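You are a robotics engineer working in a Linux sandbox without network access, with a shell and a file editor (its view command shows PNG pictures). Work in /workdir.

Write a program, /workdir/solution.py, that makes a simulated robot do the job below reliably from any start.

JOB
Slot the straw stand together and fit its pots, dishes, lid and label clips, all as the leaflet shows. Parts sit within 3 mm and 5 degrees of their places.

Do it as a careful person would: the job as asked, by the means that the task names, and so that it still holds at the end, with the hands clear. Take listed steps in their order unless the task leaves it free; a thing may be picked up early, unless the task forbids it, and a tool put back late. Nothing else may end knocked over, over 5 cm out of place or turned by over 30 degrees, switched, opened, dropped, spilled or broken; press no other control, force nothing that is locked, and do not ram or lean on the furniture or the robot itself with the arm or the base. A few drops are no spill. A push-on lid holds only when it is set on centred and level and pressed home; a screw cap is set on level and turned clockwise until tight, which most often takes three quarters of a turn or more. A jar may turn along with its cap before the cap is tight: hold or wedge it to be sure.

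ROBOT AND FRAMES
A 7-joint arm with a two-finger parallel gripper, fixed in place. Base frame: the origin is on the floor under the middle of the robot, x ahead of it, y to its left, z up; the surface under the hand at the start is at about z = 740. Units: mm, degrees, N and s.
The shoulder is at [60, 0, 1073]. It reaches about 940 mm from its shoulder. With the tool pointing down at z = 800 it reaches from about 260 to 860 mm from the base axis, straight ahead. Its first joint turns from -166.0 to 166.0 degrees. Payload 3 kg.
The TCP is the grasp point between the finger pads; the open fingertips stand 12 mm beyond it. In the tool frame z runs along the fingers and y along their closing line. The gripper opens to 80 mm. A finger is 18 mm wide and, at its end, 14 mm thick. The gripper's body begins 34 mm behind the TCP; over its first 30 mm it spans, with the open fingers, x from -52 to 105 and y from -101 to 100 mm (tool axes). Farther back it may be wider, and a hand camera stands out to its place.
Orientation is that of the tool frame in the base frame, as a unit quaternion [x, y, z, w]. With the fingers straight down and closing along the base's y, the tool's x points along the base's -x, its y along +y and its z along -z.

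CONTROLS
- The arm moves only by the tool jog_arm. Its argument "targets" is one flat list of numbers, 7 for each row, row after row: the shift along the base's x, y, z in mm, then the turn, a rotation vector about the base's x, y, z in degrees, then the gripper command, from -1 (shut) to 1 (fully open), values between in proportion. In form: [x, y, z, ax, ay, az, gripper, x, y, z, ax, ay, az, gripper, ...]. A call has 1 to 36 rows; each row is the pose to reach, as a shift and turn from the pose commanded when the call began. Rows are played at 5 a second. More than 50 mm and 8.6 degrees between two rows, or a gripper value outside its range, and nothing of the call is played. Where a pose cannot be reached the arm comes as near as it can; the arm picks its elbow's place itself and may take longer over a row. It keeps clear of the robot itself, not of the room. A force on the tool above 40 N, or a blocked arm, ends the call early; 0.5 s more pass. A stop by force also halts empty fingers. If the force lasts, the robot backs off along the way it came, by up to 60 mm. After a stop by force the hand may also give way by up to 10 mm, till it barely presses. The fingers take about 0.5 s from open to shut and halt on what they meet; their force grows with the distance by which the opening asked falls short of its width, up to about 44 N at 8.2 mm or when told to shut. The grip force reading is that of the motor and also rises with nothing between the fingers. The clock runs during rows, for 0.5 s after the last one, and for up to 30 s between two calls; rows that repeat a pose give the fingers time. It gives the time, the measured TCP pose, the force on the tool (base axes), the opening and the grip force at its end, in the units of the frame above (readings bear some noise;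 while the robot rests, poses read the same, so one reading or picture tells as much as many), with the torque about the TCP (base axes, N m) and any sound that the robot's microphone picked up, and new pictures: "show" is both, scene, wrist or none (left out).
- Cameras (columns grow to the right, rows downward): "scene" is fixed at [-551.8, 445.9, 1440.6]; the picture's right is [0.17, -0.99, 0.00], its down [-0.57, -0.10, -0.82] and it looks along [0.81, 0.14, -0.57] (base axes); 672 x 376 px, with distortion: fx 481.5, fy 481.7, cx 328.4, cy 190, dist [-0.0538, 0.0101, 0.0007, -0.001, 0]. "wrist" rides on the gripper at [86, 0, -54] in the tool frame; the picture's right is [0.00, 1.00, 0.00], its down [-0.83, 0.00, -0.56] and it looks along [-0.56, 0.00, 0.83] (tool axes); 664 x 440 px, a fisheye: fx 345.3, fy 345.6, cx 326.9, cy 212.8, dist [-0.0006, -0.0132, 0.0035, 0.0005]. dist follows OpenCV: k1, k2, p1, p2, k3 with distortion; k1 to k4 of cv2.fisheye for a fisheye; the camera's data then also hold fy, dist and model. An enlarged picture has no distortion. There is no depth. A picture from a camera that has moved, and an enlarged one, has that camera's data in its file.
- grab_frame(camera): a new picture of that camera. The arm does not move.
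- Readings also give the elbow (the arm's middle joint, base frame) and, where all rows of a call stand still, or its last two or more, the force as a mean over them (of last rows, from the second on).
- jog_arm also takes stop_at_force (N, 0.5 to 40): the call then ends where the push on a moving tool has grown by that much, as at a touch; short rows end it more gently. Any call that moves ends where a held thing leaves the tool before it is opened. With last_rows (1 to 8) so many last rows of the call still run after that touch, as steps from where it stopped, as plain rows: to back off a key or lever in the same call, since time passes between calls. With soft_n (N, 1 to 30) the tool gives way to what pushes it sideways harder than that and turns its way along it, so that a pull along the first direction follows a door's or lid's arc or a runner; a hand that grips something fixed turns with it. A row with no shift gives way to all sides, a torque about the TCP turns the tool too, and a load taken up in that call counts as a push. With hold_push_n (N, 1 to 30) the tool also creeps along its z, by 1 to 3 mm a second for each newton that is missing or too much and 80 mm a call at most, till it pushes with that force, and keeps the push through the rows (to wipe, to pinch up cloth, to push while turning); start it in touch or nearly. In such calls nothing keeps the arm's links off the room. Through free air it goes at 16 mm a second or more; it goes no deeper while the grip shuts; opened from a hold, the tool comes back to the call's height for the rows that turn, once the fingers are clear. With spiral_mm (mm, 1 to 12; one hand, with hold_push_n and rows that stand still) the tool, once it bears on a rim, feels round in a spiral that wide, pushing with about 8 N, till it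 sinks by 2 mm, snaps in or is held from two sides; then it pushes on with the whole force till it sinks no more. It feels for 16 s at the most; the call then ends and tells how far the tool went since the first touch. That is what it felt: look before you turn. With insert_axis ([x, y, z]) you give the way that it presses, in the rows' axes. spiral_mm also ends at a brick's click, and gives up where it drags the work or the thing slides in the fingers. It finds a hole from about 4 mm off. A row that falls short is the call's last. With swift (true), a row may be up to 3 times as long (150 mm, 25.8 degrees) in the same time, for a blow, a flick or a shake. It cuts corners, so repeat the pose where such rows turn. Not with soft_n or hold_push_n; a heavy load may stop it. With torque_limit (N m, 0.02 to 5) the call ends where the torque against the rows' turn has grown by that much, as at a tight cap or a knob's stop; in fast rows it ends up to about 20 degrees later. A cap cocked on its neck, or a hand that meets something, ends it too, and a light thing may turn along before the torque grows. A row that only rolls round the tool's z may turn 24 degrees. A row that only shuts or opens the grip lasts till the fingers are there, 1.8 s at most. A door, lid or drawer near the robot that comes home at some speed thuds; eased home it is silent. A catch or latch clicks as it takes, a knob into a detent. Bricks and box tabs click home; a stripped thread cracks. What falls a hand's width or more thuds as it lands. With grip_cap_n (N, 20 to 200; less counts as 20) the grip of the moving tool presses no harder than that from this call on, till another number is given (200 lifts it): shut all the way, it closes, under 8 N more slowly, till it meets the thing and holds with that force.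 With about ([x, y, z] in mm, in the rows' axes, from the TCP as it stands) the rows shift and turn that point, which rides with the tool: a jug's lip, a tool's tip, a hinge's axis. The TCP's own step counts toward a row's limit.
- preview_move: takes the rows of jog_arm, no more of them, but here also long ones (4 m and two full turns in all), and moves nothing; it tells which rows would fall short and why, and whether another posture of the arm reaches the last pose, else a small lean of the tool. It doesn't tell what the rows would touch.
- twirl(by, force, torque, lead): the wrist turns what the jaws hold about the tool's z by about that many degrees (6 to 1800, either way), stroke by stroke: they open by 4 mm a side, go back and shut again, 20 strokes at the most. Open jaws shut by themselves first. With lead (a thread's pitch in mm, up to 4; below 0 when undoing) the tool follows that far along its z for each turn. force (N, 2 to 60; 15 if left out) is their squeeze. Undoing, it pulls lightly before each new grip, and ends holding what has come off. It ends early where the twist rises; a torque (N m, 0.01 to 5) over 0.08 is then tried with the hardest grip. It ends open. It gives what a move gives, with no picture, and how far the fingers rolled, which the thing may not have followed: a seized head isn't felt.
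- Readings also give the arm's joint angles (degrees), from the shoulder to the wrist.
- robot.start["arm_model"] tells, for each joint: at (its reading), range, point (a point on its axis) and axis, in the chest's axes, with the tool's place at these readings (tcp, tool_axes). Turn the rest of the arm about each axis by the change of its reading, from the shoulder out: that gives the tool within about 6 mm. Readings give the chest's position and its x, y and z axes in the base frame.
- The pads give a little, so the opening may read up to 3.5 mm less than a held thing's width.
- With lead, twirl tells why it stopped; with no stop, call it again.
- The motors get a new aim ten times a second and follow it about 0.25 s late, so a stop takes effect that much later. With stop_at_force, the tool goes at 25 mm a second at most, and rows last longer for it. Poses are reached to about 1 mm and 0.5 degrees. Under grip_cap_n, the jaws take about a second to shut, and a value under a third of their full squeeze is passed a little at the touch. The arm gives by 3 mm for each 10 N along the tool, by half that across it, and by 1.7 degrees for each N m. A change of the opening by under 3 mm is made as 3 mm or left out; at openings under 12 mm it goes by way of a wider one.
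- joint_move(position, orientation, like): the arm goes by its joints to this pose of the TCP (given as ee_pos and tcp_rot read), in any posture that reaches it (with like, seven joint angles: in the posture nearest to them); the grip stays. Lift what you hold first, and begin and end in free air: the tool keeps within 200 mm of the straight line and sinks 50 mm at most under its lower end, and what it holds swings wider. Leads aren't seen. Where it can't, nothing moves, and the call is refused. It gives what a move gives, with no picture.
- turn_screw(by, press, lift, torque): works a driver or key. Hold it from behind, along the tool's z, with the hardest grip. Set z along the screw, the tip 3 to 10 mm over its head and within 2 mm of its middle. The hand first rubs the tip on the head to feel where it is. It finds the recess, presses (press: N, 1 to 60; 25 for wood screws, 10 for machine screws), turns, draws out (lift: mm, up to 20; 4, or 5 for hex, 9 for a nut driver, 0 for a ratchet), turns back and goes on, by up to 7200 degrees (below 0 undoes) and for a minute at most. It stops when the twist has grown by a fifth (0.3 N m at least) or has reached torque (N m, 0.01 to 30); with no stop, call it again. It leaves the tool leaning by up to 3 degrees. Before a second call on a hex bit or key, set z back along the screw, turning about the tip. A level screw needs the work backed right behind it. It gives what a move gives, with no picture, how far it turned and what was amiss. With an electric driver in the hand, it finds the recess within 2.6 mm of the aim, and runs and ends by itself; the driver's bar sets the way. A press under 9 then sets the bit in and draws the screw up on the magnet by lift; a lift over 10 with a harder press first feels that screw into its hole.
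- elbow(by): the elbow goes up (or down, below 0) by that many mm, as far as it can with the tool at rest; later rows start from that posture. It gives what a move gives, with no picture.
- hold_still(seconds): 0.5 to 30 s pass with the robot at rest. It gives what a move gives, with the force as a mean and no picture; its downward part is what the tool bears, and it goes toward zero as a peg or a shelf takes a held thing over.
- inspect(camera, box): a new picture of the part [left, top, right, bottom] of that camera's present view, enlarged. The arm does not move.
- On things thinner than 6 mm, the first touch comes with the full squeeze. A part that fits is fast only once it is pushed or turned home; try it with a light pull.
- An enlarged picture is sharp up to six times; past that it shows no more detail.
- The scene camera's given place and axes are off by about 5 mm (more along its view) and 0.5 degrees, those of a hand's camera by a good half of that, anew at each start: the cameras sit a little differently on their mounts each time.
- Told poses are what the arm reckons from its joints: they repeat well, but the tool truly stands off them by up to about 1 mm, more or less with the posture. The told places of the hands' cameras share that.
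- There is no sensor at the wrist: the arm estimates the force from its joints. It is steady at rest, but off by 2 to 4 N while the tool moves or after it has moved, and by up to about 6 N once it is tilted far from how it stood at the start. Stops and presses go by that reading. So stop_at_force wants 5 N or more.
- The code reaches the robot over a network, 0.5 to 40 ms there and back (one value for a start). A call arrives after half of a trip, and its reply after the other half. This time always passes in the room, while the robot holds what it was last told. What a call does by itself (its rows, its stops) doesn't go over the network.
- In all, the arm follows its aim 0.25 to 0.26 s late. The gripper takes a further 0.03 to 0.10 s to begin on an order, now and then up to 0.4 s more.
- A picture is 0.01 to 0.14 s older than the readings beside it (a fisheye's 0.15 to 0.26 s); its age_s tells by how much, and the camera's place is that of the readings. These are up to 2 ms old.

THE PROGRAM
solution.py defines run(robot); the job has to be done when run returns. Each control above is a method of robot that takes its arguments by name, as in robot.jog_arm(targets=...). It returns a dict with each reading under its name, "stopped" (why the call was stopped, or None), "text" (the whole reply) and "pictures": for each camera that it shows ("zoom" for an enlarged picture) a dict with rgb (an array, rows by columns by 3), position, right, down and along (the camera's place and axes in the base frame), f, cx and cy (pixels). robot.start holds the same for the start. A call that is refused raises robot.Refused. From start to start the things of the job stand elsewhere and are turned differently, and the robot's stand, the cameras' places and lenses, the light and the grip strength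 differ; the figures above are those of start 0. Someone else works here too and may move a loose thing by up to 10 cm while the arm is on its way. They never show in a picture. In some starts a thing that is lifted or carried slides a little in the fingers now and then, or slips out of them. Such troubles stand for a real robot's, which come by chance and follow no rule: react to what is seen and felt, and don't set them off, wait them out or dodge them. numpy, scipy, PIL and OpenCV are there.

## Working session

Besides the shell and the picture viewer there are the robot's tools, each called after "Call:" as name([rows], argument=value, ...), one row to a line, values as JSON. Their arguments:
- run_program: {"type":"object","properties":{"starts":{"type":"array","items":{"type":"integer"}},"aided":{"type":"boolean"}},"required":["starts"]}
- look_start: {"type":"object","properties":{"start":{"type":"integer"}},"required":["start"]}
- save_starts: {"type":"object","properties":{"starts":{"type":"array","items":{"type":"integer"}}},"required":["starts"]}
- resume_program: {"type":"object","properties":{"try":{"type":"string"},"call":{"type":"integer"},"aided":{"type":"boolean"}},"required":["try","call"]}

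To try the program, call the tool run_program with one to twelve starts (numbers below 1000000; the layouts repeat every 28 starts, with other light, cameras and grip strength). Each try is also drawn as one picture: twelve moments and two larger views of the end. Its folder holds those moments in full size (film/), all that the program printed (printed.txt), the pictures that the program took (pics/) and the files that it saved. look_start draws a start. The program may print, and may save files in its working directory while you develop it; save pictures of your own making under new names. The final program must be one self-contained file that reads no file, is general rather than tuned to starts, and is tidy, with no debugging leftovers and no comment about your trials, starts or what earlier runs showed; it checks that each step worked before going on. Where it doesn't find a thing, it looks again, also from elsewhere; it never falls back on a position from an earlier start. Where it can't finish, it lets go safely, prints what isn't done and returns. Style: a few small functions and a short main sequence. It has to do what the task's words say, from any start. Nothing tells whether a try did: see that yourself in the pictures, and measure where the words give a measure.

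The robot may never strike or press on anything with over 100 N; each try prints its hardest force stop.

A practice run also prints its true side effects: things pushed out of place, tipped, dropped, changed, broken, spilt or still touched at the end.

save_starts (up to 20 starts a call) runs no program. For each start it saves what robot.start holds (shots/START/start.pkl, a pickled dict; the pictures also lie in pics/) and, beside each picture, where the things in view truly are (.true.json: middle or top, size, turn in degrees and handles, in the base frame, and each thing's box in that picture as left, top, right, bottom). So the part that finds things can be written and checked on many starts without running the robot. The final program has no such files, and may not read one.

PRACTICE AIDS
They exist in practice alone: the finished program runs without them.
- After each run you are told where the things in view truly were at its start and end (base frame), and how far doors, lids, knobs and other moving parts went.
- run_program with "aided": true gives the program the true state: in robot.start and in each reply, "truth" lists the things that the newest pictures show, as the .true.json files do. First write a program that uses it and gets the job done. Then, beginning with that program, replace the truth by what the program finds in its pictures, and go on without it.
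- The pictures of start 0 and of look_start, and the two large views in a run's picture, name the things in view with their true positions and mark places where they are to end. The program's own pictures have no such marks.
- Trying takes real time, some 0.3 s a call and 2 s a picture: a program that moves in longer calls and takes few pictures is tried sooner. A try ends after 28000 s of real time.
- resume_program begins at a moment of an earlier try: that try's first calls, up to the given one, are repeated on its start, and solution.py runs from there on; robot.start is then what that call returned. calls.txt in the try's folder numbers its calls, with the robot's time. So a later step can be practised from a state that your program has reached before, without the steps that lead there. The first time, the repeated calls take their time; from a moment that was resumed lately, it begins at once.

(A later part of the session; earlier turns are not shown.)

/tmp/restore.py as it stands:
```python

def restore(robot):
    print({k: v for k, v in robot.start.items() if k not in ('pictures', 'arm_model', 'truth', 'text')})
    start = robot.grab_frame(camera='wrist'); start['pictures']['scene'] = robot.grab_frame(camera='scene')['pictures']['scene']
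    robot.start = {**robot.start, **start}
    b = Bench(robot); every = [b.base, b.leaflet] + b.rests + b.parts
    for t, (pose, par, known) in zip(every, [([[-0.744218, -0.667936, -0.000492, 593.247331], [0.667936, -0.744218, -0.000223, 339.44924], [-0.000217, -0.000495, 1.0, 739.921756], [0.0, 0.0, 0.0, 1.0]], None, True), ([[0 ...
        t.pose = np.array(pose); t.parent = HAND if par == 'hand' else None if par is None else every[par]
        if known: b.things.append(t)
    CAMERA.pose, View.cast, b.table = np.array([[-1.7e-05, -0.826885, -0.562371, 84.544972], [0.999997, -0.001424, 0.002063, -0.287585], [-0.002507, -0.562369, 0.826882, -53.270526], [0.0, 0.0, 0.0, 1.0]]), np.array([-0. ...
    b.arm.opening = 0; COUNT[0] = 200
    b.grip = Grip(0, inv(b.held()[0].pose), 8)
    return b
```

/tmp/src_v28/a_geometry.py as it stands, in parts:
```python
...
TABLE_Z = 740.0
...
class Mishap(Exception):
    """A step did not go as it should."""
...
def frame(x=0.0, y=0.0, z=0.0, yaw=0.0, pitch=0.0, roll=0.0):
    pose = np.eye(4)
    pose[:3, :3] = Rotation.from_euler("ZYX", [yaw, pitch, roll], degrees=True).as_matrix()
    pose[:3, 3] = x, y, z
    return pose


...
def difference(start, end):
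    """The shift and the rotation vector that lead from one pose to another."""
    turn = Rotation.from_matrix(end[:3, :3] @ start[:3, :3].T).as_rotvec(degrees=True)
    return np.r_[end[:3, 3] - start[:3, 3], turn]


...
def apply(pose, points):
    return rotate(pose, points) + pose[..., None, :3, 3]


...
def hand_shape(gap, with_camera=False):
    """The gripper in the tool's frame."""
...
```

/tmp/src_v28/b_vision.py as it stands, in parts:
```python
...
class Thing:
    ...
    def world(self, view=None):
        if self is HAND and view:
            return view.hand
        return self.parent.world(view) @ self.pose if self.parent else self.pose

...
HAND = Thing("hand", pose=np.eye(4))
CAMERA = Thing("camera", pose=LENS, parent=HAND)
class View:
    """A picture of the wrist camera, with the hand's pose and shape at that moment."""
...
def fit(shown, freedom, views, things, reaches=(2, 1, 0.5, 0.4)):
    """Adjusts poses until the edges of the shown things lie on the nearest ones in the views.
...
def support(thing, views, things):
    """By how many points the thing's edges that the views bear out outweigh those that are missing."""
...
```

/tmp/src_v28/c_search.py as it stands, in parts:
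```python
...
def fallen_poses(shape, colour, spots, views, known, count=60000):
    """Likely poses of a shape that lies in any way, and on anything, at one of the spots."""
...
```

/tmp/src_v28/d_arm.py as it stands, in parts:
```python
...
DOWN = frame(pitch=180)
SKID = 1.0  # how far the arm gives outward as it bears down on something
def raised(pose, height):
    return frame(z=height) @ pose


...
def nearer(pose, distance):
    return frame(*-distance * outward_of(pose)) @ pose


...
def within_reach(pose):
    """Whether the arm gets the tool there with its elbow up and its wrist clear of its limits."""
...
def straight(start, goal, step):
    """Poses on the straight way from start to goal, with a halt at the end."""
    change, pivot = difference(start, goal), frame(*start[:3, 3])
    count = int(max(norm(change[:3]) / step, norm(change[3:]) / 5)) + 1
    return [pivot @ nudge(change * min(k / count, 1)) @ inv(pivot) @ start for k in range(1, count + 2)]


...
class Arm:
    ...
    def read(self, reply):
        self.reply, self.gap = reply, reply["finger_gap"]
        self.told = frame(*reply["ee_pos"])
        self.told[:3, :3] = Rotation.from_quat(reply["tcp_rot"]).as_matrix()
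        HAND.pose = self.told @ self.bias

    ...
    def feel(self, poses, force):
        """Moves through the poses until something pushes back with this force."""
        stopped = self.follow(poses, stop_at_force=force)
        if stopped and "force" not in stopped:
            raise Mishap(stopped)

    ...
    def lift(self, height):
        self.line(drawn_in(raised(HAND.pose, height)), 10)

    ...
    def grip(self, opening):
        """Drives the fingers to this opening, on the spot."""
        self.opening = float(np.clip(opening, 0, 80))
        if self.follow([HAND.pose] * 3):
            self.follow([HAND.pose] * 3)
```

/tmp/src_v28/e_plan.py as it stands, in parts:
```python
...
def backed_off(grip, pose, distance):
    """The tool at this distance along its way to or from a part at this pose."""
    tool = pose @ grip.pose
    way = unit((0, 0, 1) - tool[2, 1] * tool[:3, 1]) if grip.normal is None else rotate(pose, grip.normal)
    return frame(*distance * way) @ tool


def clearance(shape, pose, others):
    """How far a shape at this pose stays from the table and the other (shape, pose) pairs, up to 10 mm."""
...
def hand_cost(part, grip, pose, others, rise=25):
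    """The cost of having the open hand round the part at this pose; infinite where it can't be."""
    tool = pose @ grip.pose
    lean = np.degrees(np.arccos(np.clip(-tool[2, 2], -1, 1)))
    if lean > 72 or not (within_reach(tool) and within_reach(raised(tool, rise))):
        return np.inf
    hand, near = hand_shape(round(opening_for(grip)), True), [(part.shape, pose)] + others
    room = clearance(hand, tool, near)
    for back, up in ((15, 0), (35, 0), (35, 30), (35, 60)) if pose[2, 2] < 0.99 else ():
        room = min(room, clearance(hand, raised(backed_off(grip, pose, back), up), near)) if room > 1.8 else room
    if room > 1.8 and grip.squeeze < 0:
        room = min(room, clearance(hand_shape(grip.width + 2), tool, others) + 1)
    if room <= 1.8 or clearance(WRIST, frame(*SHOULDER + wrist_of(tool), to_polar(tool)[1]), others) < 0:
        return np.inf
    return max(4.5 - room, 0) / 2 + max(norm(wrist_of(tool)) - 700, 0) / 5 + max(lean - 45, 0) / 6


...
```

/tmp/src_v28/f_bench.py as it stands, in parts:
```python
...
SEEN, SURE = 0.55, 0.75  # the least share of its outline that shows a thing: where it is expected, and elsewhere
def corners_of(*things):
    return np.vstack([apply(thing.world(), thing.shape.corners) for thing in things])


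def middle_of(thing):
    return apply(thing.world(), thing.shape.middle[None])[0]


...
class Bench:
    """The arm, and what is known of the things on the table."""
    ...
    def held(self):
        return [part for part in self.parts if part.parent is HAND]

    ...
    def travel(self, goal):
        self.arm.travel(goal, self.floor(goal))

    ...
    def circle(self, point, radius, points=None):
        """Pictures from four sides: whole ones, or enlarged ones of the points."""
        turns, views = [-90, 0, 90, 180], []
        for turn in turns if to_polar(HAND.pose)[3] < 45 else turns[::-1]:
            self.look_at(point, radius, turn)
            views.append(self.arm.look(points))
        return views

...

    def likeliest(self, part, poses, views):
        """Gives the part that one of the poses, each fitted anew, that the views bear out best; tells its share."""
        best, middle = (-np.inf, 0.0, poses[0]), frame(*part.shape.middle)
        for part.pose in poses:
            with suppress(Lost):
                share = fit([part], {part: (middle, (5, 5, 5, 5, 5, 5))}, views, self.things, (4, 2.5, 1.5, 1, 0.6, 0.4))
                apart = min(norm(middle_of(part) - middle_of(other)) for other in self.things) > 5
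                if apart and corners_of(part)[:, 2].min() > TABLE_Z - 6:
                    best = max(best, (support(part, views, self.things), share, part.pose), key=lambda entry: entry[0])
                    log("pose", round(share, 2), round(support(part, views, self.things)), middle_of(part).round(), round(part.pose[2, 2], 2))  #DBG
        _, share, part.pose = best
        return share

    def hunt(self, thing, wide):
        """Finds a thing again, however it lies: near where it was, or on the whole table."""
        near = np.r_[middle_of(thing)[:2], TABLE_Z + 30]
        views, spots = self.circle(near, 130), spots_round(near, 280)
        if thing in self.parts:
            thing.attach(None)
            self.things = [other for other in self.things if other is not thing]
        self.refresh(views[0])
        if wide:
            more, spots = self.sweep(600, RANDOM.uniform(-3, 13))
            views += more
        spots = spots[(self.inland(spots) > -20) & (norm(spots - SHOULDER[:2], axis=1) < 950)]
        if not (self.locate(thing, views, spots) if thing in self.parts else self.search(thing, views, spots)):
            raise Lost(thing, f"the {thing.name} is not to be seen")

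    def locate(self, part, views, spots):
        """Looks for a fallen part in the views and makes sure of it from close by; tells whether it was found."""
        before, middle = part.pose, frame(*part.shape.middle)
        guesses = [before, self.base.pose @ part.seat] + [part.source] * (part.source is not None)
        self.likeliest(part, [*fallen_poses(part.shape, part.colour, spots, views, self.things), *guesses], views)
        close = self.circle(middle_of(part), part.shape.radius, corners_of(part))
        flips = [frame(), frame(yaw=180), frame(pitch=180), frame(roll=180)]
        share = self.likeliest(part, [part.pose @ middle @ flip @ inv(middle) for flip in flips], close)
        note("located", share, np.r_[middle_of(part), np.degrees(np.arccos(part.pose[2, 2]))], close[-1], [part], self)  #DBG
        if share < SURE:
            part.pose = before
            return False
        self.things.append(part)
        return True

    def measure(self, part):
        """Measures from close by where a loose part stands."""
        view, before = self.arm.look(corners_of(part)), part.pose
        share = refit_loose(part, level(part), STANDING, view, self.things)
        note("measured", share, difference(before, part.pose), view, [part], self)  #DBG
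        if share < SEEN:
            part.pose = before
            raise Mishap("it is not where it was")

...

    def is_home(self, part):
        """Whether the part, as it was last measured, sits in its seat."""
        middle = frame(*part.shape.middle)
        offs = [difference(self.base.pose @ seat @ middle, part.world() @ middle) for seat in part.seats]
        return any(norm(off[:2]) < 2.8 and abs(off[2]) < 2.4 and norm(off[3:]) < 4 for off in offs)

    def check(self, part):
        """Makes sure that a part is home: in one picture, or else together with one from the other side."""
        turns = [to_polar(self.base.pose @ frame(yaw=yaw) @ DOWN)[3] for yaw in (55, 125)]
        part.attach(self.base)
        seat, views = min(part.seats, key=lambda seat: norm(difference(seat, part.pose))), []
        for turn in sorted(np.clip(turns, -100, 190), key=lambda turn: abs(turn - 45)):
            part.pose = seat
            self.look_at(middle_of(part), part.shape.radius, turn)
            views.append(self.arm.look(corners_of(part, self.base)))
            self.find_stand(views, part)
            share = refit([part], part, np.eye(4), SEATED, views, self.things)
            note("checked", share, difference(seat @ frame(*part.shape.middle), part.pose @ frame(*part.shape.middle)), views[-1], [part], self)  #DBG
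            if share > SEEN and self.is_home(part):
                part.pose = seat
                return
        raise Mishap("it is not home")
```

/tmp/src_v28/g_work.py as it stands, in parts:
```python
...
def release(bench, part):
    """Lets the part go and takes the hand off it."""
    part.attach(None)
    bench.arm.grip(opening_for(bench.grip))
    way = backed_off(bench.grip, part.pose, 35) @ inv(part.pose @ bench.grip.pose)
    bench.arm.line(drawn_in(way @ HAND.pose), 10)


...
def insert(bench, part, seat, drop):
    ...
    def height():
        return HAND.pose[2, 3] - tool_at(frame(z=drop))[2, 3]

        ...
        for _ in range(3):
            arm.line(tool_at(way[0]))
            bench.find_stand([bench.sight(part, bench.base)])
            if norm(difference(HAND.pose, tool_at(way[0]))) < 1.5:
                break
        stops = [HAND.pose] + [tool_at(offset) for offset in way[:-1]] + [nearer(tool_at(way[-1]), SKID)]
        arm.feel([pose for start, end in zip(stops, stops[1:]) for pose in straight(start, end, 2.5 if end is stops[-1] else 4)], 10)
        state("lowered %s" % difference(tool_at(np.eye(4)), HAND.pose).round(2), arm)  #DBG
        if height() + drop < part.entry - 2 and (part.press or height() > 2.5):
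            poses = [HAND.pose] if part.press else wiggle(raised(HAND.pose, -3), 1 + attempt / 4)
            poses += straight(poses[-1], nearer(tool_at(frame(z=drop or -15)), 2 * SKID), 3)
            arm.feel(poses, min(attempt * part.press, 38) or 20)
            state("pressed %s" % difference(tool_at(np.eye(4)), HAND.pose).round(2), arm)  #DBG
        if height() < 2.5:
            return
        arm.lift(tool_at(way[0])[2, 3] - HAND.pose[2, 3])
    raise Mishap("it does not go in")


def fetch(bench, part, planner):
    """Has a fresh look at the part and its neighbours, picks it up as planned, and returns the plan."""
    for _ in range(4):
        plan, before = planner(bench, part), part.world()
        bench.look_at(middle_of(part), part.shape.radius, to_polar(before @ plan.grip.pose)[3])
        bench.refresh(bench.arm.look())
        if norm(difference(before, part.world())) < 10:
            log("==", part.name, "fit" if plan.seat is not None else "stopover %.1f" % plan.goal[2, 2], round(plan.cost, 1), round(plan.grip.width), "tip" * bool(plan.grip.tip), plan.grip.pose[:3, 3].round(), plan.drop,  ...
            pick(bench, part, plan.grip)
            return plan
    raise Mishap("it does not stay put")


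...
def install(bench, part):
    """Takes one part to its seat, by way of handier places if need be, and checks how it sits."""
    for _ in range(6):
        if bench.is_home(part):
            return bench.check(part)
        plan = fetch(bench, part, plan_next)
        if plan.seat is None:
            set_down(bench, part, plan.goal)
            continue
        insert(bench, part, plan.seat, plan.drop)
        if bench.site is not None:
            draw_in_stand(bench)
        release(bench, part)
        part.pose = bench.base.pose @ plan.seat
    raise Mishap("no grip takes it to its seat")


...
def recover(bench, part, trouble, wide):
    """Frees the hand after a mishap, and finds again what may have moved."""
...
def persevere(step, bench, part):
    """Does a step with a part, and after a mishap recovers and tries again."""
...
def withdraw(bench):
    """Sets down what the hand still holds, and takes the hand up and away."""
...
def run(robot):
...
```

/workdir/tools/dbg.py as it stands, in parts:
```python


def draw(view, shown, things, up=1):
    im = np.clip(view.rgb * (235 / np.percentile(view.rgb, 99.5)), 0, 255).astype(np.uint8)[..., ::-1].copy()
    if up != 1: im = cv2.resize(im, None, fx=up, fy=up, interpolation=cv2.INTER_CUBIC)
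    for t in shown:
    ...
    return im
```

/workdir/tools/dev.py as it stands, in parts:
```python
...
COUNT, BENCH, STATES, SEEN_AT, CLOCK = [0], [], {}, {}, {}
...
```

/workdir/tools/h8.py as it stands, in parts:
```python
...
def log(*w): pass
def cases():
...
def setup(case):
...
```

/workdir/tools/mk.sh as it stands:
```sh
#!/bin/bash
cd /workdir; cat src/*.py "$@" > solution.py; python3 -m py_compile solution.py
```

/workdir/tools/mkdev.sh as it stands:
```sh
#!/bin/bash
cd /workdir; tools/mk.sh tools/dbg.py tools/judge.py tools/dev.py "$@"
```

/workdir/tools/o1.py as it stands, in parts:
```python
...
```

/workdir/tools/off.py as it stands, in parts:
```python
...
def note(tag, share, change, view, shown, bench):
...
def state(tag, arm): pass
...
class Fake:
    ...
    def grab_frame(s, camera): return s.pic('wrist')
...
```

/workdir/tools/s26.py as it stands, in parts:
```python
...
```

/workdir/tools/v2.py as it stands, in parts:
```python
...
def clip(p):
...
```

```bash
cd /workdir && for r in 034 035; do grep -v "^ *$" runs/${r}_start3115/printed.txt | cut -c1-900; ls runs/${r}_start3115 runs/${r}_start3115/pics; done
```

```text
{'stopped': "stopped in row 15: the force on the tool changed by as much as was asked; the commanded pose now lies on the row's line, as far along as the tool got", 'time_s': 457.6, 'ee_pos': [600.3, 407.3, 803.9], 'tcp_rot': [0.357, 0.934, -0.015, 0.006], 'contact_force': [-0.3, 1.0, 0.0], 'moment': [0.16, 0.2, -0.12], 'finger_gap': 7.5, 'grip_force': 22.8, 'joint angles': [38.4, 43.4, -1.3, 95.2, -0.9, 42.6, 80.0], 'elbow': [277.9, 170.8, 1246.1], "joints allow a turn about the tool's z of": [60.0, -320.0], 'chest position': [-0.2, -0.0, 1073.0], 'chest axes': [[1.0, 0.0, 0.0], [0.0, 1.0, 0.0], [0.0, 0.0, 1.0]], 'stopped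 in row 15': "the force on the tool changed by as much as was asked; the commanded pose now lies on the row's line, as far along as the tool got"}
as believed in seat frame [ 1.06 -1.06 10.52  0.07  0.67  0.06]
       as believed F [-0.3, 1.0, 0.0] gap 7.5 j [38, 43, -1, 95, -1, 43, 80] 
   truth [('stand base', [594.0, 340.0, 749.0], 138.0, 0), ('cross panel', [594.0, 340.0, 798.0], 138.0, 0), ('low slotted board', [630.0, 381.0, 788.0], 138.0, 3), ('cross panel', [656.0, 284.0, 798.0], 138.0, 1), ('medium slotted board', [599.0, 346.0, 791.0], -42.0, 0), ('cross panel', [532.0, 396.0, 798.0], 138.0, 0), ('tall slotted board', [557.0, 300.0, 818.0], 138.0, 0), ('panel rest', [427.0, 503.0, 751.0], 48.0, 0), ('board rest', [784.0, 129.0, 751.0], -51.0, 0)]
  201 in hand low board 0.99 [-1.18 -0.3  -3.75  0.53 -2.91  0.19] t=458
  201 stand base 0.91 [ 0.17  0.29  0.1  -0.24] t=458
as seen in seat frame [ 0.97 -0.56 14.27  0.61  3.58  0.19]
       as seen F [-0.3, 1.0, 0.0] gap 7.5 j [38, 43, -1, 95, -1, 43, 80] 
   truth [('stand base', [594.0, 340.0, 749.0], 138.0, 0), ('cross panel', [594.0, 340.0, 798.0], 138.0, 0), ('low slotted board', [630.0, 381.0, 788.0], 138.0, 3), ('cross panel', [656.0, 284.0, 798.0], 138.0, 1), ('medium slotted board', [599.0, 346.0, 791.0], -42.0, 0), ('cross panel', [532.0, 396.0, 798.0], 138.0, 0), ('tall slotted board', [557.0, 300.0, 818.0], 138.0, 0), ('panel rest', [427.0, 503.0, 751.0], 48.0, 0), ('board rest', [784.0, 129.0, 751.0], -51.0, 0)]
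VERDICT listed 13/13 worst 499.5 mm (sugar dish [469.4, 169.9, -18.0]) turn 85 tilt 3
real 17 s {'grab_frame': 3, 'inspect': 6}
runs/034_start3115:
calls.txt
d201_in.jpg
d201_stand.jpg
film
film.png
pics
printed.txt
solution.py
states.pkl

runs/034_start3115/pics:
275_wrist.json
275_wrist.png
276_scene.json
276_scene.png
277_zoom.json
277_zoom.png
278_scene.json
278_scene.png
279_wrist.json
279_wrist.png
{'stopped': "stopped in row 19: the force on the tool changed by as much as was asked; the commanded pose now lies on the row's line, as far along as the tool got", 'time_s': 461.9, 'ee_pos': [601.1, 406.7, 798.2], 'tcp_rot': [0.358, 0.934, -0.016, 0.002], 'contact_force': [-1.4, -0.3, 2.4], 'moment': [-0.08, -0.05, 0.0], 'finger_gap': 7.5, 'grip_force': 22.8, 'joint angles': [38.1, 44.2, -1.1, 94.7, -0.6, 42.5, 79.7], 'elbow': [280.9, 170.8, 1242.1], "joints allow a turn about the tool's z of": [60.0, -320.0], 'chest position': [-0.3, -0.0, 1073.0], 'chest axes': [[1.0, 0.0, 0.0001], [0.0, 1.0, 0.0], [-0.0001, 0.0, 1.0]], 'stopped in row 19': "the force on the tool changed by as much as was asked; the commanded pose now lies on the row's line, as far along as the tool got"}
as believed in seat frame [ 0.24 -1.1   4.54  0.21  0.28 -0.01]
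       as believed F [-1.4, -0.3, 2.4] gap 7.5 j [38, 44, -1, 95, -1, 42, 80] 
   truth [('stand base', [594.0, 340.0, 749.0], 138.0, 0), ('cross panel', [594.0, 340.0, 798.0], 138.0, 0), ('low slotted board', [630.0, 381.0, 787.0], 138.0, 3), ('cross panel', [656.0, 284.0, 799.0], 138.0, 1), ('medium slotted board', [599.0, 346.0, 791.0], -42.0, 0), ('cross panel', [531.0, 397.0, 798.0], 138.0, 0), ('tall slotted board', [557.0, 300.0, 819.0], 138.0, 0), ('panel rest', [427.0, 503.0, 751.0], 48.0, 0), ('board rest', [784.0, 129.0, 751.0], -51.0, 0)]
   TRUTH low board held off [ 0. -0.  7.] at [630.0, 381.0, 787.0] yaw 138.0 tilt 3 believed 0 pic 201
  201 in hand low board 1.00 [-0.34 -0.45 -8.4   0.8  -3.22  0.15] t=462
  201 stand base 0.81 [ 0.15  0.59  0.07 -0.2 ] t=462
as seen in seat frame [ 0.9  -0.62 12.87  0.96  3.51  0.11]
       as seen F [-1.4, -0.3, 2.4] gap 7.5 j [38, 44, -1, 95, -1, 42, 80] 
   truth [('stand base', [594.0, 340.0, 749.0], 138.0, 0), ('cross panel', [594.0, 340.0, 798.0], 138.0, 0), ('low slotted board', [630.0, 381.0, 787.0], 138.0, 3), ('cross panel', [656.0, 284.0, 799.0], 138.0, 1), ('medium slotted board', [599.0, 346.0, 791.0], -42.0, 0), ('cross panel', [532.0, 397.0, 798.0], 138.0, 0), ('tall slotted board', [557.0, 300.0, 819.0], 138.0, 1), ('panel rest', [427.0, 503.0, 751.0], 48.0, 0), ('board rest', [784.0, 129.0, 751.0], -51.0, 0)]
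VERDICT listed 13/13 worst 499.5 mm (sugar dish [469.4, 169.9, -18.0]) turn 85 tilt 3
real 15 s {'grab_frame': 3, 'inspect': 6}
runs/035_start3115:
calls.txt
d201_in.jpg
d201_stand.jpg
film
film.png
pics
printed.txt
solution.py
states.pkl

runs/035_start3115/pics:
277_wrist.json
277_wrist.png
278_scene.json
278_scene.png
279_zoom.json
279_zoom.png
280_scene.json
280_scene.png
281_wrist.json
281_wrist.png
```

```bash
cd /workdir && cat tools/hunts.py tools/h8.py | head -80; for d in runs/0{2[3-9],3[01]}_*; do [ -f $d/states.pkl ] && grep -c "located" $d/printed.txt | sed "s|^|$d |" ; done | awk '$1>"" && $2>0' | tr '\n' ';'
```

```text
exec(open('/workdir/tools/ev.py').read())
def hunts(pattern):
    out=[]
    for d in sorted(glob.glob('/workdir/runs/'+pattern)):
        for l in open(d+'/printed.txt'):
            m=re.match(r'HUNT (\d+) ([a-z ]+) (\[.*?\]) (\[.*?\])',l)
            if m: out.append((d.split('/')[-1],int(m[1]),m[2],eval(m[3]),np.array(eval(m[4]))))
    return out
exec(open('/workdir/tools/s26.py').read())
def log(*w): pass
def cases():
    out=[]
    for d in sorted(glob.glob('/workdir/runs/0*')):
        run=d.split('/')[-1]
        if not 17<=int(run[:3])<=26 or not glob.glob(d+'/states.pkl'): continue
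        S=states(run)[1]
        if len(glob.glob(d+'/pics/*.png'))<max(S,default=0)+2: continue
        for l in open(d+'/printed.txt'):
            m=re.match(r' +(\d+) located ([a-z ]+) (\d\.\d+) ',l)
            if m and all(int(m[1])-k in S for k in range(9)):
                n=int(m[1]); wide=S[n-8]['picture'].get('model')=='fisheye' and all(n-k in S and S[n-k]['picture'].get('model')=='fisheye' for k in range(4,15))
                out.append((run,n,m[2],wide))
    return out
def setup(case):
    run,n,name,wide=case; S=states(run)[1]; first=n-(14 if wide else 7)
    b,_=replay(run,n-3); gone=[p for p in b.parts if p not in b.things and p.name==name]
    if not gone: return None
    p=gone[0]; k=b.parts.index(p); b,_=replay(run,first); near=middle_of(p); b,_=replay(run,n-3)
    T=[np.array(t['centre']) for j in range(first,n+1) for t in S[j]['truth'] or [] if t['name']==INV[name] and min(norm(middle_of(o)-t['centre']) for o in b.things)>6]
    if not T or norm(T[-1][:2]-near[:2])>270: return None
    spots=spots_round(near,280); spots=spots[norm(spots-SHOULDER[:2],axis=1)<950]
    return b,p,[view_of(run,j) for j in range(first,first+4)],spots,T
def case2014():
    b=bench_for(26); every=[b.base,b.leaflet]+b.rests+b.parts; rows,b.table,CAMERA.pose,View.cast=pickle.load(open('/tmp/s2014.pkl','rb'))
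    for t,(pose,par) in zip(every,rows): t.pose,t.parent=pose,par and [x for x in every if x.name==par][0]
    b.rests[1].pose=frame(818.5,280.5,740,-45); p=b.parts[3]; p.attach(None); b.things=[t for t in every if t is not p]
    return b,p,[file_view('/workdir/runs/028_start2014/pics/%d_wrist'%j) for j in (149,153,158,162)],spots_round(np.array([874,249]),280),[np.array([858,319,808])]
if __name__=='__main__':
    exec(open(sys.argv[1]).read()); half=int(sys.argv[2]); res=[]
    for k,c in list(enumerate(['2014']*2+cases()))[half::2]:
        s=case2014() if c=='2014' else setup(c)
        if not s: continue
        b,p,views,spots,T=s; t0=time.time()
        P=fallen_poses(p.shape,p.colour,spots,views,b.things); share=b.likeliest(p,list(P),views); e=min(norm(middle_of(p)-t) for t in T); T=T[-1]; res.append(e)
        if e>10: print(k,c,'MISS %.0f share %.2f'%(e,share),T,flush=True)
    print('cases',len(res),'misses',sum(e>10 for e in res),'far',sum(e>30 for e in res))
runs/025_start85 1;runs/025_start86 7;runs/025_start89 1;runs/025_start91 2;runs/025_start92 3;runs/025_start94 2;runs/026_start101 1;runs/026_start102 1;runs/026_start103 1;runs/026_start121 1;runs/027_start86 2;runs/030_start26 3;runs/031_start141 1;runs/031_start147 6;runs/031_start48 4;runs/031_start52 1;runs/031_start55 1;
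```

```bash
cd /workdir && python3 - <<'E'
import re
def sub(f,a,b):
    s=open(f).read(); assert s.count(a)==1,(f,a,s.count(a)); open(f,'w').write(s.replace(a,b))
f='src/f_bench.py'
s=open(f).read()
i,j=s.index('    def likeliest(self'),s.index('    def hunt(self')
s=s[:i]+'''    def ranked(self, part, poses, views):
        """The part's poses, each fitted anew and with its share; those that the views bear out best come first."""
        found, middle = [], frame(*part.shape.middle)
        for part.pose in poses:
            with suppress(Lost):
                share = fit([part], {part: (middle, (5, 5, 5, 5, 5, 5))}, views, self.things, (4, 2.5, 1.5, 1, 0.6, 0.4))
                apart = min(norm(middle_of(part) - middle_of(other)) for other in self.things) > 5
                if apart and share > 0.35 and corners_of(part)[:, 2].min() > TABLE_Z - 6:
                    found.append((support(part, views, self.things), share, part.pose))
                    log("pose", round(share, 2), round(found[-1][0]), middle_of(part).round(), round(part.pose[2, 2], 2))  #DBG
        return [entry[1:] for entry in sorted(found, key=lambda entry: -entry[0])]

'''+s[j:]
i,j=s.index('    def locate(self'),s.index('    def measure(self')
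s=s[:i]+'''    def locate(self, part, views, spots):
        """Looks for a fallen part in the views, and at the likeliest places from close by; tells whether it was found."""
        before, middle = part.pose, frame(*part.shape.middle)
        guesses = [before, self.base.pose @ part.seat] + [part.source] * (part.source is not None)
        guesses += list(fallen_poses(part.shape, part.colour, spots, views, self.things))
        poses = [pose for _, pose in self.ranked(part, guesses, views)]
        flips = [middle @ flip @ inv(middle) for flip in (frame(), frame(yaw=180), frame(pitch=180), frame(roll=180))]
        for _ in range(3):
            if not poses:
                break
            part.pose = poses[0]
            near = [norm(apply(pose, middle[None, :3, 3]) - middle_of(part)) < 25 for pose in poses]
            close = self.circle(middle_of(part), part.shape.radius, corners_of(part))
            for share, part.pose in self.ranked(part, [*poses[0] @ flips, *np.array(poses)[near][1:]], close)[:1]:
                note("located", share, np.r_[middle_of(part), np.degrees(np.arccos(part.pose[2, 2]))], close[-1], [part], self)  #DBG
                if share > SURE:
                    self.things.append(part)
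                    return True
            poses = [pose for pose, tried in zip(poses, near) if not tried]
        part.pose = before
        return False

'''+s[j:]
i,j=s.index('    def is_home(self'),s.index('    def check(self')
s=s[:i]+'''    def offset(self, part):
        """How far the part, as it was last measured, is off its seat."""
        middle = frame(*part.shape.middle)
        return min((difference(self.base.pose @ seat @ middle, part.world() @ middle) for seat in part.seats), key=norm)

    def is_home(self, part):
        off = self.offset(part)
        return norm(off[:2]) < 2.8 and abs(off[2]) < 2.4 and norm(off[3:]) < 4

    def binds(self, part):
        """Whether the part is a board that sticks part of the way down its slots."""
        off = self.offset(part)
        return "board" in part.name and norm(off[:2]) < 5 and off[2] < part.entry - 3 and norm(off[3:]) < 10

'''+s[j:]
open(f,'w').write(s)
f='src/g_work.py'
sub(f,'''        if height() + drop < part.entry - 2 and (part.press or height() > 2.5):
''','''        entered = height() + drop < part.entry - 2
        if entered and (part.press or height() > 2.5):
''')
sub(f,'''        if height() < 2.5:
            return
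''','''        if height() < 2.5 or entered and "board" in part.name:  # a wedged board would pull the panels up with it
            return
''')
sub(f,'''def fetch(bench, part, planner):''','''def push_home(bench, part):
    """Presses a board down its slots with both open fingertips on its top edge; tells whether it went home."""
    arm, others, top = bench.arm, bench.others(part), part.shape.corners[:, 2].max()
    seat, arm.opening = bench.base.pose @ part.seat, 80
    tools = [seat @ frame(0, 0, top, yaw, lean) @ DOWN @ frame(z=-12) for lean in (0, 10, -10, 20, -20) for yaw in (90, -90)]
    for tool in tools:
        start = raised(tool, bench.offset(part)[2] + 20)
        if within_reach(tool) and within_reach(start) and clearance(hand_shape(80, True), tool, others) > 2:
            bench.travel(start)
            arm.feel(straight(HAND.pose, nearer(raised(tool, -12), SKID), 3), 30)
            state("pushed %s" % difference(tool, HAND.pose).round(2), arm)  #DBG
            part.pose, part.parent = raised(seat, max(HAND.pose[2, 3] - tool[2, 3], 0)), None
            arm.lift(25)
            break
    return bench.is_home(part)


def fetch(bench, part, planner):''')
sub(f,'''        if bench.is_home(part):
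            return bench.check(part)''','''        if bench.is_home(part) or bench.binds(part) and push_home(bench, part):
            return bench.check(part)''')
E
cat > tools/h9.py <<'E'
src=open('/workdir/tools/h8.py').read().replace("17<=int(run[:3])<=26","24<=int(run[:3])<=31")
exec(src[:src.index("if __name__")])
half=int(sys.argv[1]); res=[]
for k,c in list(enumerate(cases()))[half::2]:
    s=setup(c)
    if not s: continue
    b,p,views,spots,T=s; before=p.pose
    P=list(fallen_poses(p.shape,p.colour,spots,views,b.things))+[b.base.pose@p.seat]
    R=b.ranked(p,P,views); places=[]; rank=None; sh=None
    for share,pose in R:
        m=apply(pose,p.shape.middle[None])[0]
        if min(norm(m-t) for t in T)<20: rank,sh=len(places),share; break
        if all(norm(m-q)>25 for q in places): places.append(m)
    print(k,c,'rank',rank,'share',sh and round(sh,2),flush=True)
E
export OMP_NUM_THREADS=1; (timeout 560 python3 tools/h9.py 0 > /tmp/h0.txt 2>&1 &); timeout 560 python3 tools/h9.py 1 > /tmp/h1.txt 2>&1; sleep 10; cat /tmp/h0.txt /tmp/h1.txt
```

```text
0 ('025_start85', 57, 'yellow pot', False) rank 0 share 0.81
2 ('025_start86', 97, 'yellow clip', False) rank 0 share 0.98
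4 ('025_start86', 127, 'yellow clip', True) rank 0 share 0.99
6 ('025_start86', 157, 'yellow clip', True) rank 0 share 0.99
8 ('025_start89', 32, 'panel', False) rank 0 share 0.87
10 ('025_start91', 71, 'yellow pot', False) rank 0 share 0.87
12 ('025_start92', 45, 'panel', False) rank 0 share 0.91
14 ('025_start94', 80, 'lid', False) rank 0 share 0.81
16 ('026_start101', 57, 'yellow pot', False) rank 0 share 0.93
18 ('026_start103', 32, 'panel', False) rank 0 share 0.89
20 ('031_start141', 53, 'green pot', False) rank 0 share 0.79
22 ('031_start147', 32, 'dish', False) rank 0 share 0.94
24 ('031_start147', 55, 'panel', False) rank 0 share 0.76
26 ('031_start147', 139, 'green clip', False) rank 0 share 0.89
28 ('031_start48', 50, 'medium board', False) rank 0 share 0.67
30 ('031_start48', 71, 'medium board', False) rank 0 share 0.91
1 ('025_start86', 51, 'low board', False) rank 0 share 0.91
3 ('025_start86', 112, 'yellow clip', True) rank 0 share 0.98
5 ('025_start86', 142, 'yellow clip', True) rank 0 share 0.99
7 ('025_start86', 172, 'yellow clip', True) rank 0 share 0.98
9 ('025_start91', 46, 'medium board', False) rank 0 share 0.92
11 ('025_start92', 32, 'panel', False) rank 0 share 0.92
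13 ('025_start92', 60, 'panel', True) rank 0 share 0.95
15 ('025_start94', 101, 'yellow clip', False) rank 0 share 0.92
17 ('026_start102', 67, 'dish', False) rank 0 share 0.91
19 ('026_start121', 67, 'dish', False) rank 0 share 0.96
21 ('031_start147', 22, 'dish', False) rank 0 share 0.9
23 ('031_start147', 42, 'dish', False) rank 0 share 0.9
25 ('031_start147', 129, 'green clip', False) rank 0 share 0.84
27 ('031_start48', 42, 'medium board', False) rank 0 share 0.93
29 ('031_start48', 61, 'medium board', False) rank 0 share 0.9
31 ('031_start52', 62, 'dish', False) rank 0 share 0.92
```

```bash
cd /workdir && cat > tools/x9.py <<'E'


def _run(robot):
    b = restore(robot)
    part = b.held()[0]
    seat = min(part.seats, key=lambda s: norm(difference(b.base.pose @ s, part.world())))
    release(b, part)
    part.pose = b.base.pose @ seat
    persevere(install, b, part)
    withdraw(b)
E
tools/mkdev.sh /tmp/restore.py tools/x9.py; grep -n "^2[0-9][0-9] " runs/032_start3022/calls.txt | awk '$1~/:2[5-9]/' | cut -d: -f2 | tr '\n' ';'
```

```text
250 509.4 s hold_still;251 509.4 s inspect;252 514.7 s jog_arm;253 515.5 s jog_arm;254 516.5 s hold_still;255 516.5 s grab_frame;256 518.1 s jog_arm;257 519.1 s hold_still;258 519.1 s inspect;259 520.5 s jog_arm;260 521.4 s jog_arm;261 523.1 s jog_arm;262 525.8 s jog_arm;263 526.8 s hold_still;264 526.8 s grab_frame;265 531.1 s jog_arm;266 532.1 s hold_still;267 532.2 s grab_frame;268 535.9 s jog_arm;269 536.9 s hold_still;270 536.9 s grab_frame;271 540.6 s jog_arm;272 541.6 s hold_still;273 541.6 s grab_frame;274 560.0 s jog_arm;275 561.0 s hold_still;276 561.0 s inspect;277 565.2 s jog_arm;278 566.2 s hold_still;279 566.2 s inspect;280 570.3 s jog_arm;281 571.4 s hold_still;282 571.4 s inspect;283 575.1 s jog_arm;284 576.1 s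 hold_still;285 576.1 s inspect;286 577.5 s jog_arm;287 580.6 s jog_arm;288 581.6 s hold_still;289 581.6 s grab_frame;290 585.9 s jog_arm;291 586.9 s hold_still;292 587.0 s grab_frame;293 590.7 s jog_arm;294 591.7 s hold_still;295 591.7 s grab_frame;296 595.4 s jog_arm;297 596.4 s hold_still;298 596.4 s grab_frame;299 601.7 s jog_arm;
```

Call:
resume_program(try="032_start3115", call=242, aided=true)

```text
start 3115: the program ran to its end; ended at 564 s after 49 calls; force stops 0; side effects: none; picture: runs/036_start3115/film.png
truly, at the start (base frame, mm): stand base middle [597.0, 344.0, 749.0], turned 139.0 degrees; cross panel middle [389.0, 538.0, 798.0], turned -42.0 degrees; low slotted board middle [744.0, 97.0, 766.0], turned -52.0 degrees; cross panel middle [427.0, 503.0, 798.0], turned -42.0 degrees; medium slotted board middle [785.0, 129.0, 781.0], turned -52.0 degrees; cross panel middle [465.0, 468.0, 798.0], turned -42.0 degrees; tall slotted board middle [825.0, 161.0, 808.0], turned -52.0 degrees; green straw pot middle [266.0, 471.0, 790.0], turned -87.0 degrees; sugar dish middle [451.0, 253.0, 763.0], turned -137.0 degrees; green label clip middle [574.0, 568.0, 757.0], turned -29.0 degrees; yellow straw pot middle [453.0, 654.0, 790.0], turned -139.0 degrees; sugar dish middle [845.0, 428.0, 763.0], turned -34.0 degrees; yellow label clip middle [387.0, 352.0, 757.0], turned -11.0 degrees; dish lid middle [568.0, 186.0, 754.0], turned 144.0 degrees; board rest middle [785.0, 129.0, 751.0], turned -52.0 degrees
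truly, at the end (base frame, mm): stand base middle [594.0, 340.0, 749.0], turned 138.0 degrees; cross panel middle [594.0, 340.0, 798.0], turned 138.0 degrees; low slotted board middle [630.0, 380.0, 776.0], turned 138.0 degrees; cross panel middle [656.0, 283.0, 798.0], turned 138.0 degrees; medium slotted board middle [599.0, 346.0, 791.0], turned -42.0 degrees; cross panel middle [531.0, 396.0, 798.0], turned 138.0 degrees; tall slotted board middle [558.0, 300.0, 818.0], turned 138.0 degrees; green straw pot middle [266.0, 471.0, 790.0], turned -87.0 degrees; sugar dish middle [451.0, 253.0, 763.0], turned -137.0 degrees; green label clip middle [574.0, 568.0, 757.0], turned -29.0 degrees; yellow straw pot middle [453.0, 654.0, 790.0], turned -139.0 degrees; sugar dish middle [121.0, 579.0, 763.0], turned 91.0 degrees; yellow label clip middle [387.0, 352.0, 757.0], turned -11.0 degrees; dish lid middle [568.0, 186.0, 754.0], turned 144.0 degrees; panel rest middle [427.0, 503.0, 751.0], turned 48.0 degrees; board rest middle [784.0, 129.0, 751.0], turned -51.0 degrees
```

```bash
cd /workdir && grep -v "^ *$\|refresh " runs/036_start3115/printed.txt | cut -c1-170; cat > tools/o3.py <<'E'
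# writes /tmp/restore.py for a bench set up by hand
def write_restore(b, opening):
    every=[b.base,b.leaflet]+b.rests+b.parts
    L=lambda a:np.round(a,6).tolist()
    things=[(L(t.pose),'hand' if t.parent is HAND else every.index(t.parent) if t.parent else None,t in b.things) for t in every]
    open('/tmp/restore.py','w').write(f'''

def restore(robot):
    start = robot.grab_frame(camera='wrist'); start['pictures']['scene'] = robot.grab_frame(camera='scene')['pictures']['scene']
    robot.start = {{**robot.start, **start}}
    b = Bench(robot); every = [b.base, b.leaflet] + b.rests + b.parts
    for t, (pose, par, known) in zip(every, {things}):
        t.pose = np.array(pose); t.parent = HAND if par == 'hand' else None if par is None else every[par]
        if known: b.things.append(t)
    CAMERA.pose, View.cast, b.table = np.array({L(CAMERA.pose)}), np.array({L(View.cast)}), np.array({L(b.table)}, np.float32)
    b.arm.opening = {opening}; COUNT[0] = 200
    return b
''')
E
OMP_NUM_THREADS=1 python3 - <<'E'
src=open('/workdir/tools/o1.py').read()
exec(src[:src.index("if __name__")]); exec(open('/workdir/tools/o3.py').read())
write_restore(setup(),80)
E
cat > tools/x10.py <<'E'


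def _run(robot):
    b = restore(robot)
    recover(b, b.parts[6], Mishap("it is not where it was"), False)
    for part in b.parts[6:]:
        persevere(install, b, part)
    withdraw(b)
E
tools/mkdev.sh /tmp/restore.py tools/x10.py
```

```text
{'stopped': "stopped in row 19: the force on the tool changed by as much as was asked; the commanded pose now lies on the row's line, as far along as the tool got", 'time
   TRUTH low board  off [-0. -1. 12.] at [630.0, 380.0, 788.0] yaw 138.0 tilt 3 believed 0 pic 201
  201 stand base 0.90 [-0.25  0.65 -0.3  -0.22] t=477
  201 checked low board 0.94 [ 0.3  -0.64 12.21  0.76  2.61  0.06] t=477
  202 stand base 0.83 [ 0.75  0.    0.25 -0.01] t=488
  202 checked low board 0.97 [ 1.23 -0.52 12.82  0.63  2.85  0.2 ] t=488
low board: it is not home
   TRUTH leaflet  off [25.  0.  0.] at [629.0, 770.0, 873.0] yaw -33.0 tilt 0 believed 0 pic 203
     pose 0.88 508 [629. 381. 788.] 1.0
     pose 0.48 -334 [630. 381. 780.] 1.0
     pose 0.88 510 [629. 381. 788.] 1.0
     pose 0.79 332 [630. 381. 788.] -1.0
     pose 0.88 510 [629. 381. 788.] 1.0
     pose 0.79 332 [630. 381. 788.] -1.0
     pose 0.72 182 [641. 370. 788.] 1.0
     pose 0.55 -100 [630. 380. 768.] 1.0
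     pose 0.55 -246 [631. 383. 782.] 0.99
     pose 0.5 -192 [642. 369. 769.] 1.0
     pose 0.96 797 [630. 381. 788.] 1.0
     pose 0.96 797 [630. 381. 788.] 1.0
     pose 0.84 534 [630. 381. 788.] -1.0
     pose 0.85 544 [630. 381. 788.] -1.0
     pose 0.96 797 [630. 381. 788.] 1.0
     pose 0.96 800 [630. 381. 788.] 1.0
     pose 0.84 540 [630. 381. 788.] -1.0
     pose 0.84 540 [630. 381. 788.] -1.0
     pose 0.78 448 [641. 371. 789.] 1.0
     pose 0.55 -88 [630. 381. 769.] 1.0
     pose 0.61 -64 [630. 383. 785.] 1.0
     pose 0.96 802 [630. 381. 788.] 1.0
  210 located low board 0.96 [629.62 381.04 787.99   2.63] t=539
       pushed [ 1.55  0.71  0.45  0.52 -0.4   0.22] F [-3.6, -2.8, 21.6] gap 79.8 j [28, 50, 8, 82, -10, 58, -9] 
  211 stand base 0.88 [ 0.59 -0.52  0.14  0.04] t=560
  211 checked low board 0.89 [0.13 0.11 0.87 2.62 0.46 0.3 ] t=560
VERDICT listed 13/13 worst 499.5 mm (sugar dish [469.4, 169.9, -18.0]) turn 85 tilt 1
real 192 s {'grab_frame': 12, 'jog_arm': 131, 'hold_still': 16, 'inspect': 13}
   285 stand base 0.85 [ 0.5  -0.15 -0.31 -0.37]
```

Call:
resume_program(try="032_start3022", call=260, aided=true)

```text
start 3022: the program ran to its end; ended at 878 s after 202 calls; force stops 0; side effects: none; picture: runs/037_start3022/film.png
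truly, at the start (base frame, mm): stand base middle [568.0, 520.0, 749.0], turned -130.0 degrees; cross panel middle [422.0, 715.0, 798.0], turned -41.0 degrees; low slotted board middle [730.0, 283.0, 766.0], turned -70.0 degrees; cross panel middle [461.0, 681.0, 798.0], turned -41.0 degrees; medium slotted board middle [779.0, 300.0, 781.0], turned -70.0 degrees; cross panel middle [500.0, 647.0, 798.0], turned -41.0 degrees; tall slotted board middle [827.0, 318.0, 808.0], turned -70.0 degrees; green straw pot middle [224.0, 652.0, 790.0], turned -49.0 degrees; sugar dish middle [480.0, 329.0, 763.0], turned 7.0 degrees; green label clip middle [242.0, 491.0, 757.0], turned 112.0 degrees; yellow straw pot middle [146.0, 601.0, 790.0], turned -5.0 degrees; sugar dish middle [659.0, 182.0, 763.0], turned -64.0 degrees; yellow label clip middle [371.0, 546.0, 757.0], turned -77.0 degrees; dish lid middle [343.0, 427.0, 754.0], turned -66.0 degrees; panel rest middle [461.0, 681.0, 751.0], turned 49.0 degrees
truly, at the end (base frame, mm): stand base middle [533.0, 497.0, 749.0], turned -128.0 degrees; cross panel middle [533.0, 497.0, 798.0], turned 52.0 degrees; low slotted board middle [576.0, 463.0, 776.0], turned 52.0 degrees; cross panel middle [481.0, 431.0, 798.0], turned 52.0 degrees; medium slotted board middle [540.0, 492.0, 791.0], turned -128.0 degrees; cross panel middle [585.0, 563.0, 798.0], turned 52.0 degrees; tall slotted board middle [491.0, 530.0, 818.0], turned 52.0 degrees; green straw pot middle [489.0, 479.0, 808.0], turned 52.0 degrees; sugar dish middle [585.0, 510.0, 781.0], turned 52.0 degrees; green label clip middle [466.0, 498.0, 883.0], turned 51.0 degrees; yellow straw pot middle [541.0, 544.0, 808.0], turned 52.0 degrees; sugar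 dish middle [531.0, 445.0, 781.0], turned 52.0 degrees; yellow label clip middle [517.0, 563.0, 883.0], turned 52.0 degrees; dish lid middle [531.0, 446.0, 811.0], turned 52.0 degrees; panel rest middle [461.0, 681.0, 751.0], turned 49.0 degrees; leaflet middle [532.0, 945.0, 873.0], turned -38.0 degrees
```

```bash
cd /workdir && python3 - <<'E'
def sub(f,a,b):
    s=open(f).read(); assert s.count(a)==1,(f,a,s.count(a)); open(f,'w').write(s.replace(a,b))
sub('src/e_plan.py','''    tool = pose @ grip.pose
    lean = np.degrees(np.arccos(np.clip(-tool[2, 2], -1, 1)))
    if lean > 72 or not (within_reach(tool) and within_reach(raised(tool, rise))):
''','''    tool, fallen = pose @ grip.pose, pose[2, 2] < 0.99
    lean = np.degrees(np.arccos(np.clip(-tool[2, 2], -1, 1)))
    if lean > 72 or (fallen and grip.tip) or not (within_reach(tool) and within_reach(raised(tool, rise))):
''')
sub('src/e_plan.py','(35, 60)) if pose[2, 2] < 0.99 else ():','(35, 60)) if fallen else ():')
E
cp -r src /tmp/src_v29; tools/mkdev.sh; cat tools/lg.sh; grep -v "^ *$\|refresh \|  pose " runs/037_start3022/printed.txt | cut -c1-140 | grep "located\|VERD\|: "
```

```text
#!/bin/bash
# compact log: only unusual lines
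python3 - "$@" <<'P'
import sys,re,glob
for d in sys.argv[1:]:
  for f in sorted(glob.glob(f'/workdir/runs/{d}/printed.txt')):
    print('-----',f.split('/')[-2]); head=''
    for l in open(f):
        l=l.rstrip()
        if not l.strip(): continue
        nums=[float(x) for x in re.findall(r'-?\d+\.?\d*(?:e-?\d+)?',l[l.find('['):l.find(']')])] if '[' in l else []
        m=re.search(r' (\d\.\d+) \[',l); share=float(m.group(1)) if m else 1
        big=max(map(abs,nums),default=0)
        if l.strip().startswith('=='):
            head=l
            if 'stopover' not in l: continue
            head=''
        elif l.strip().startswith('pose ') or l.startswith('real '): continue
        elif 'TRUTH leaflet' in l or 'gripped' in l or 'arrange' in l: continue
        elif ' refresh ' in l and share>0.6 and big<6: continue
        elif ' search ' in l and 'leaflet' not in l and nums[0]>0.45 and head=='': continue
        elif ' search leaflet' in l and nums[0]>0.3: continue
        elif re.search(r'\d (measured|in hand|stand|checked) ',l) and share>0.68 and big<(1.6 if 'stand' not in l else 4.6): continue
        elif 'calibrated' in l and share>.8: continue
        elif ('lowered' in l or 'pressed' in l or 'set down' in l) and (abs(nums[2])<1.5 or 'medium' in head and abs(nums[2]-26)<1.5): continue
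        if head.strip(): print(re.sub(' +',' ',head)[:130]); head=' '
        print(re.sub(' +',' ',re.sub(r' j \[.*?\]|; the commanded.*?one|stopped in row ','',l))[:150])
P
  208 located green pot 0.35 [490.16 476.62 804.35 177.13] t=578
  212 located green pot 0.94 [278.83 646.   789.88   0.42] t=598
       lowered [-0.   -0.68  0.53  0.08  0.05  0.05] F [-0.2, -1.9, -0.1] gap 42.6 j [20, 43, 22, 100, 6, 44, -110] stopped in row 4: 
       lowered [ 0.11 -1.39  0.57  0.24 -0.08  0.21] F [-0.5, -2.6, 0.6] gap 42.3 j [28, 56, 17, 75, 7, 55, -108] stopped in row 4: 
       pressed [-0.01  0.88  0.52  0.06  0.13 -0.15] F [-0.7, -0.9, 1.5] gap 16.5 j [37, 37, 7, 104, -6, 39, -94] stopped in row 7: 
       pressed [ 0.22  0.48  0.45 -0.43  0.16 -0.32] F [-1.2, -0.2, 0.0] gap 15.0 j [52, 28, -1, 107, 0, 45, 0] stopped in row 6: 
       pressed [ 0.27  0.46  0.98  0.44 -0.09  0.33] F [-1.9, -0.7, 2.0] gap 15.0 j [34, 46, 23, 81, -19, 58, -171] stopped in row 6: 
VERDICT listed 13/13 worst 2.0 mm (sugar dish [0.3, -2.0, 0.0]) turn 1 tilt 0
real 660 s {'grab_frame': 20, 'jog_arm': 481, 'hold_still': 71, 'inspect': 55}
```

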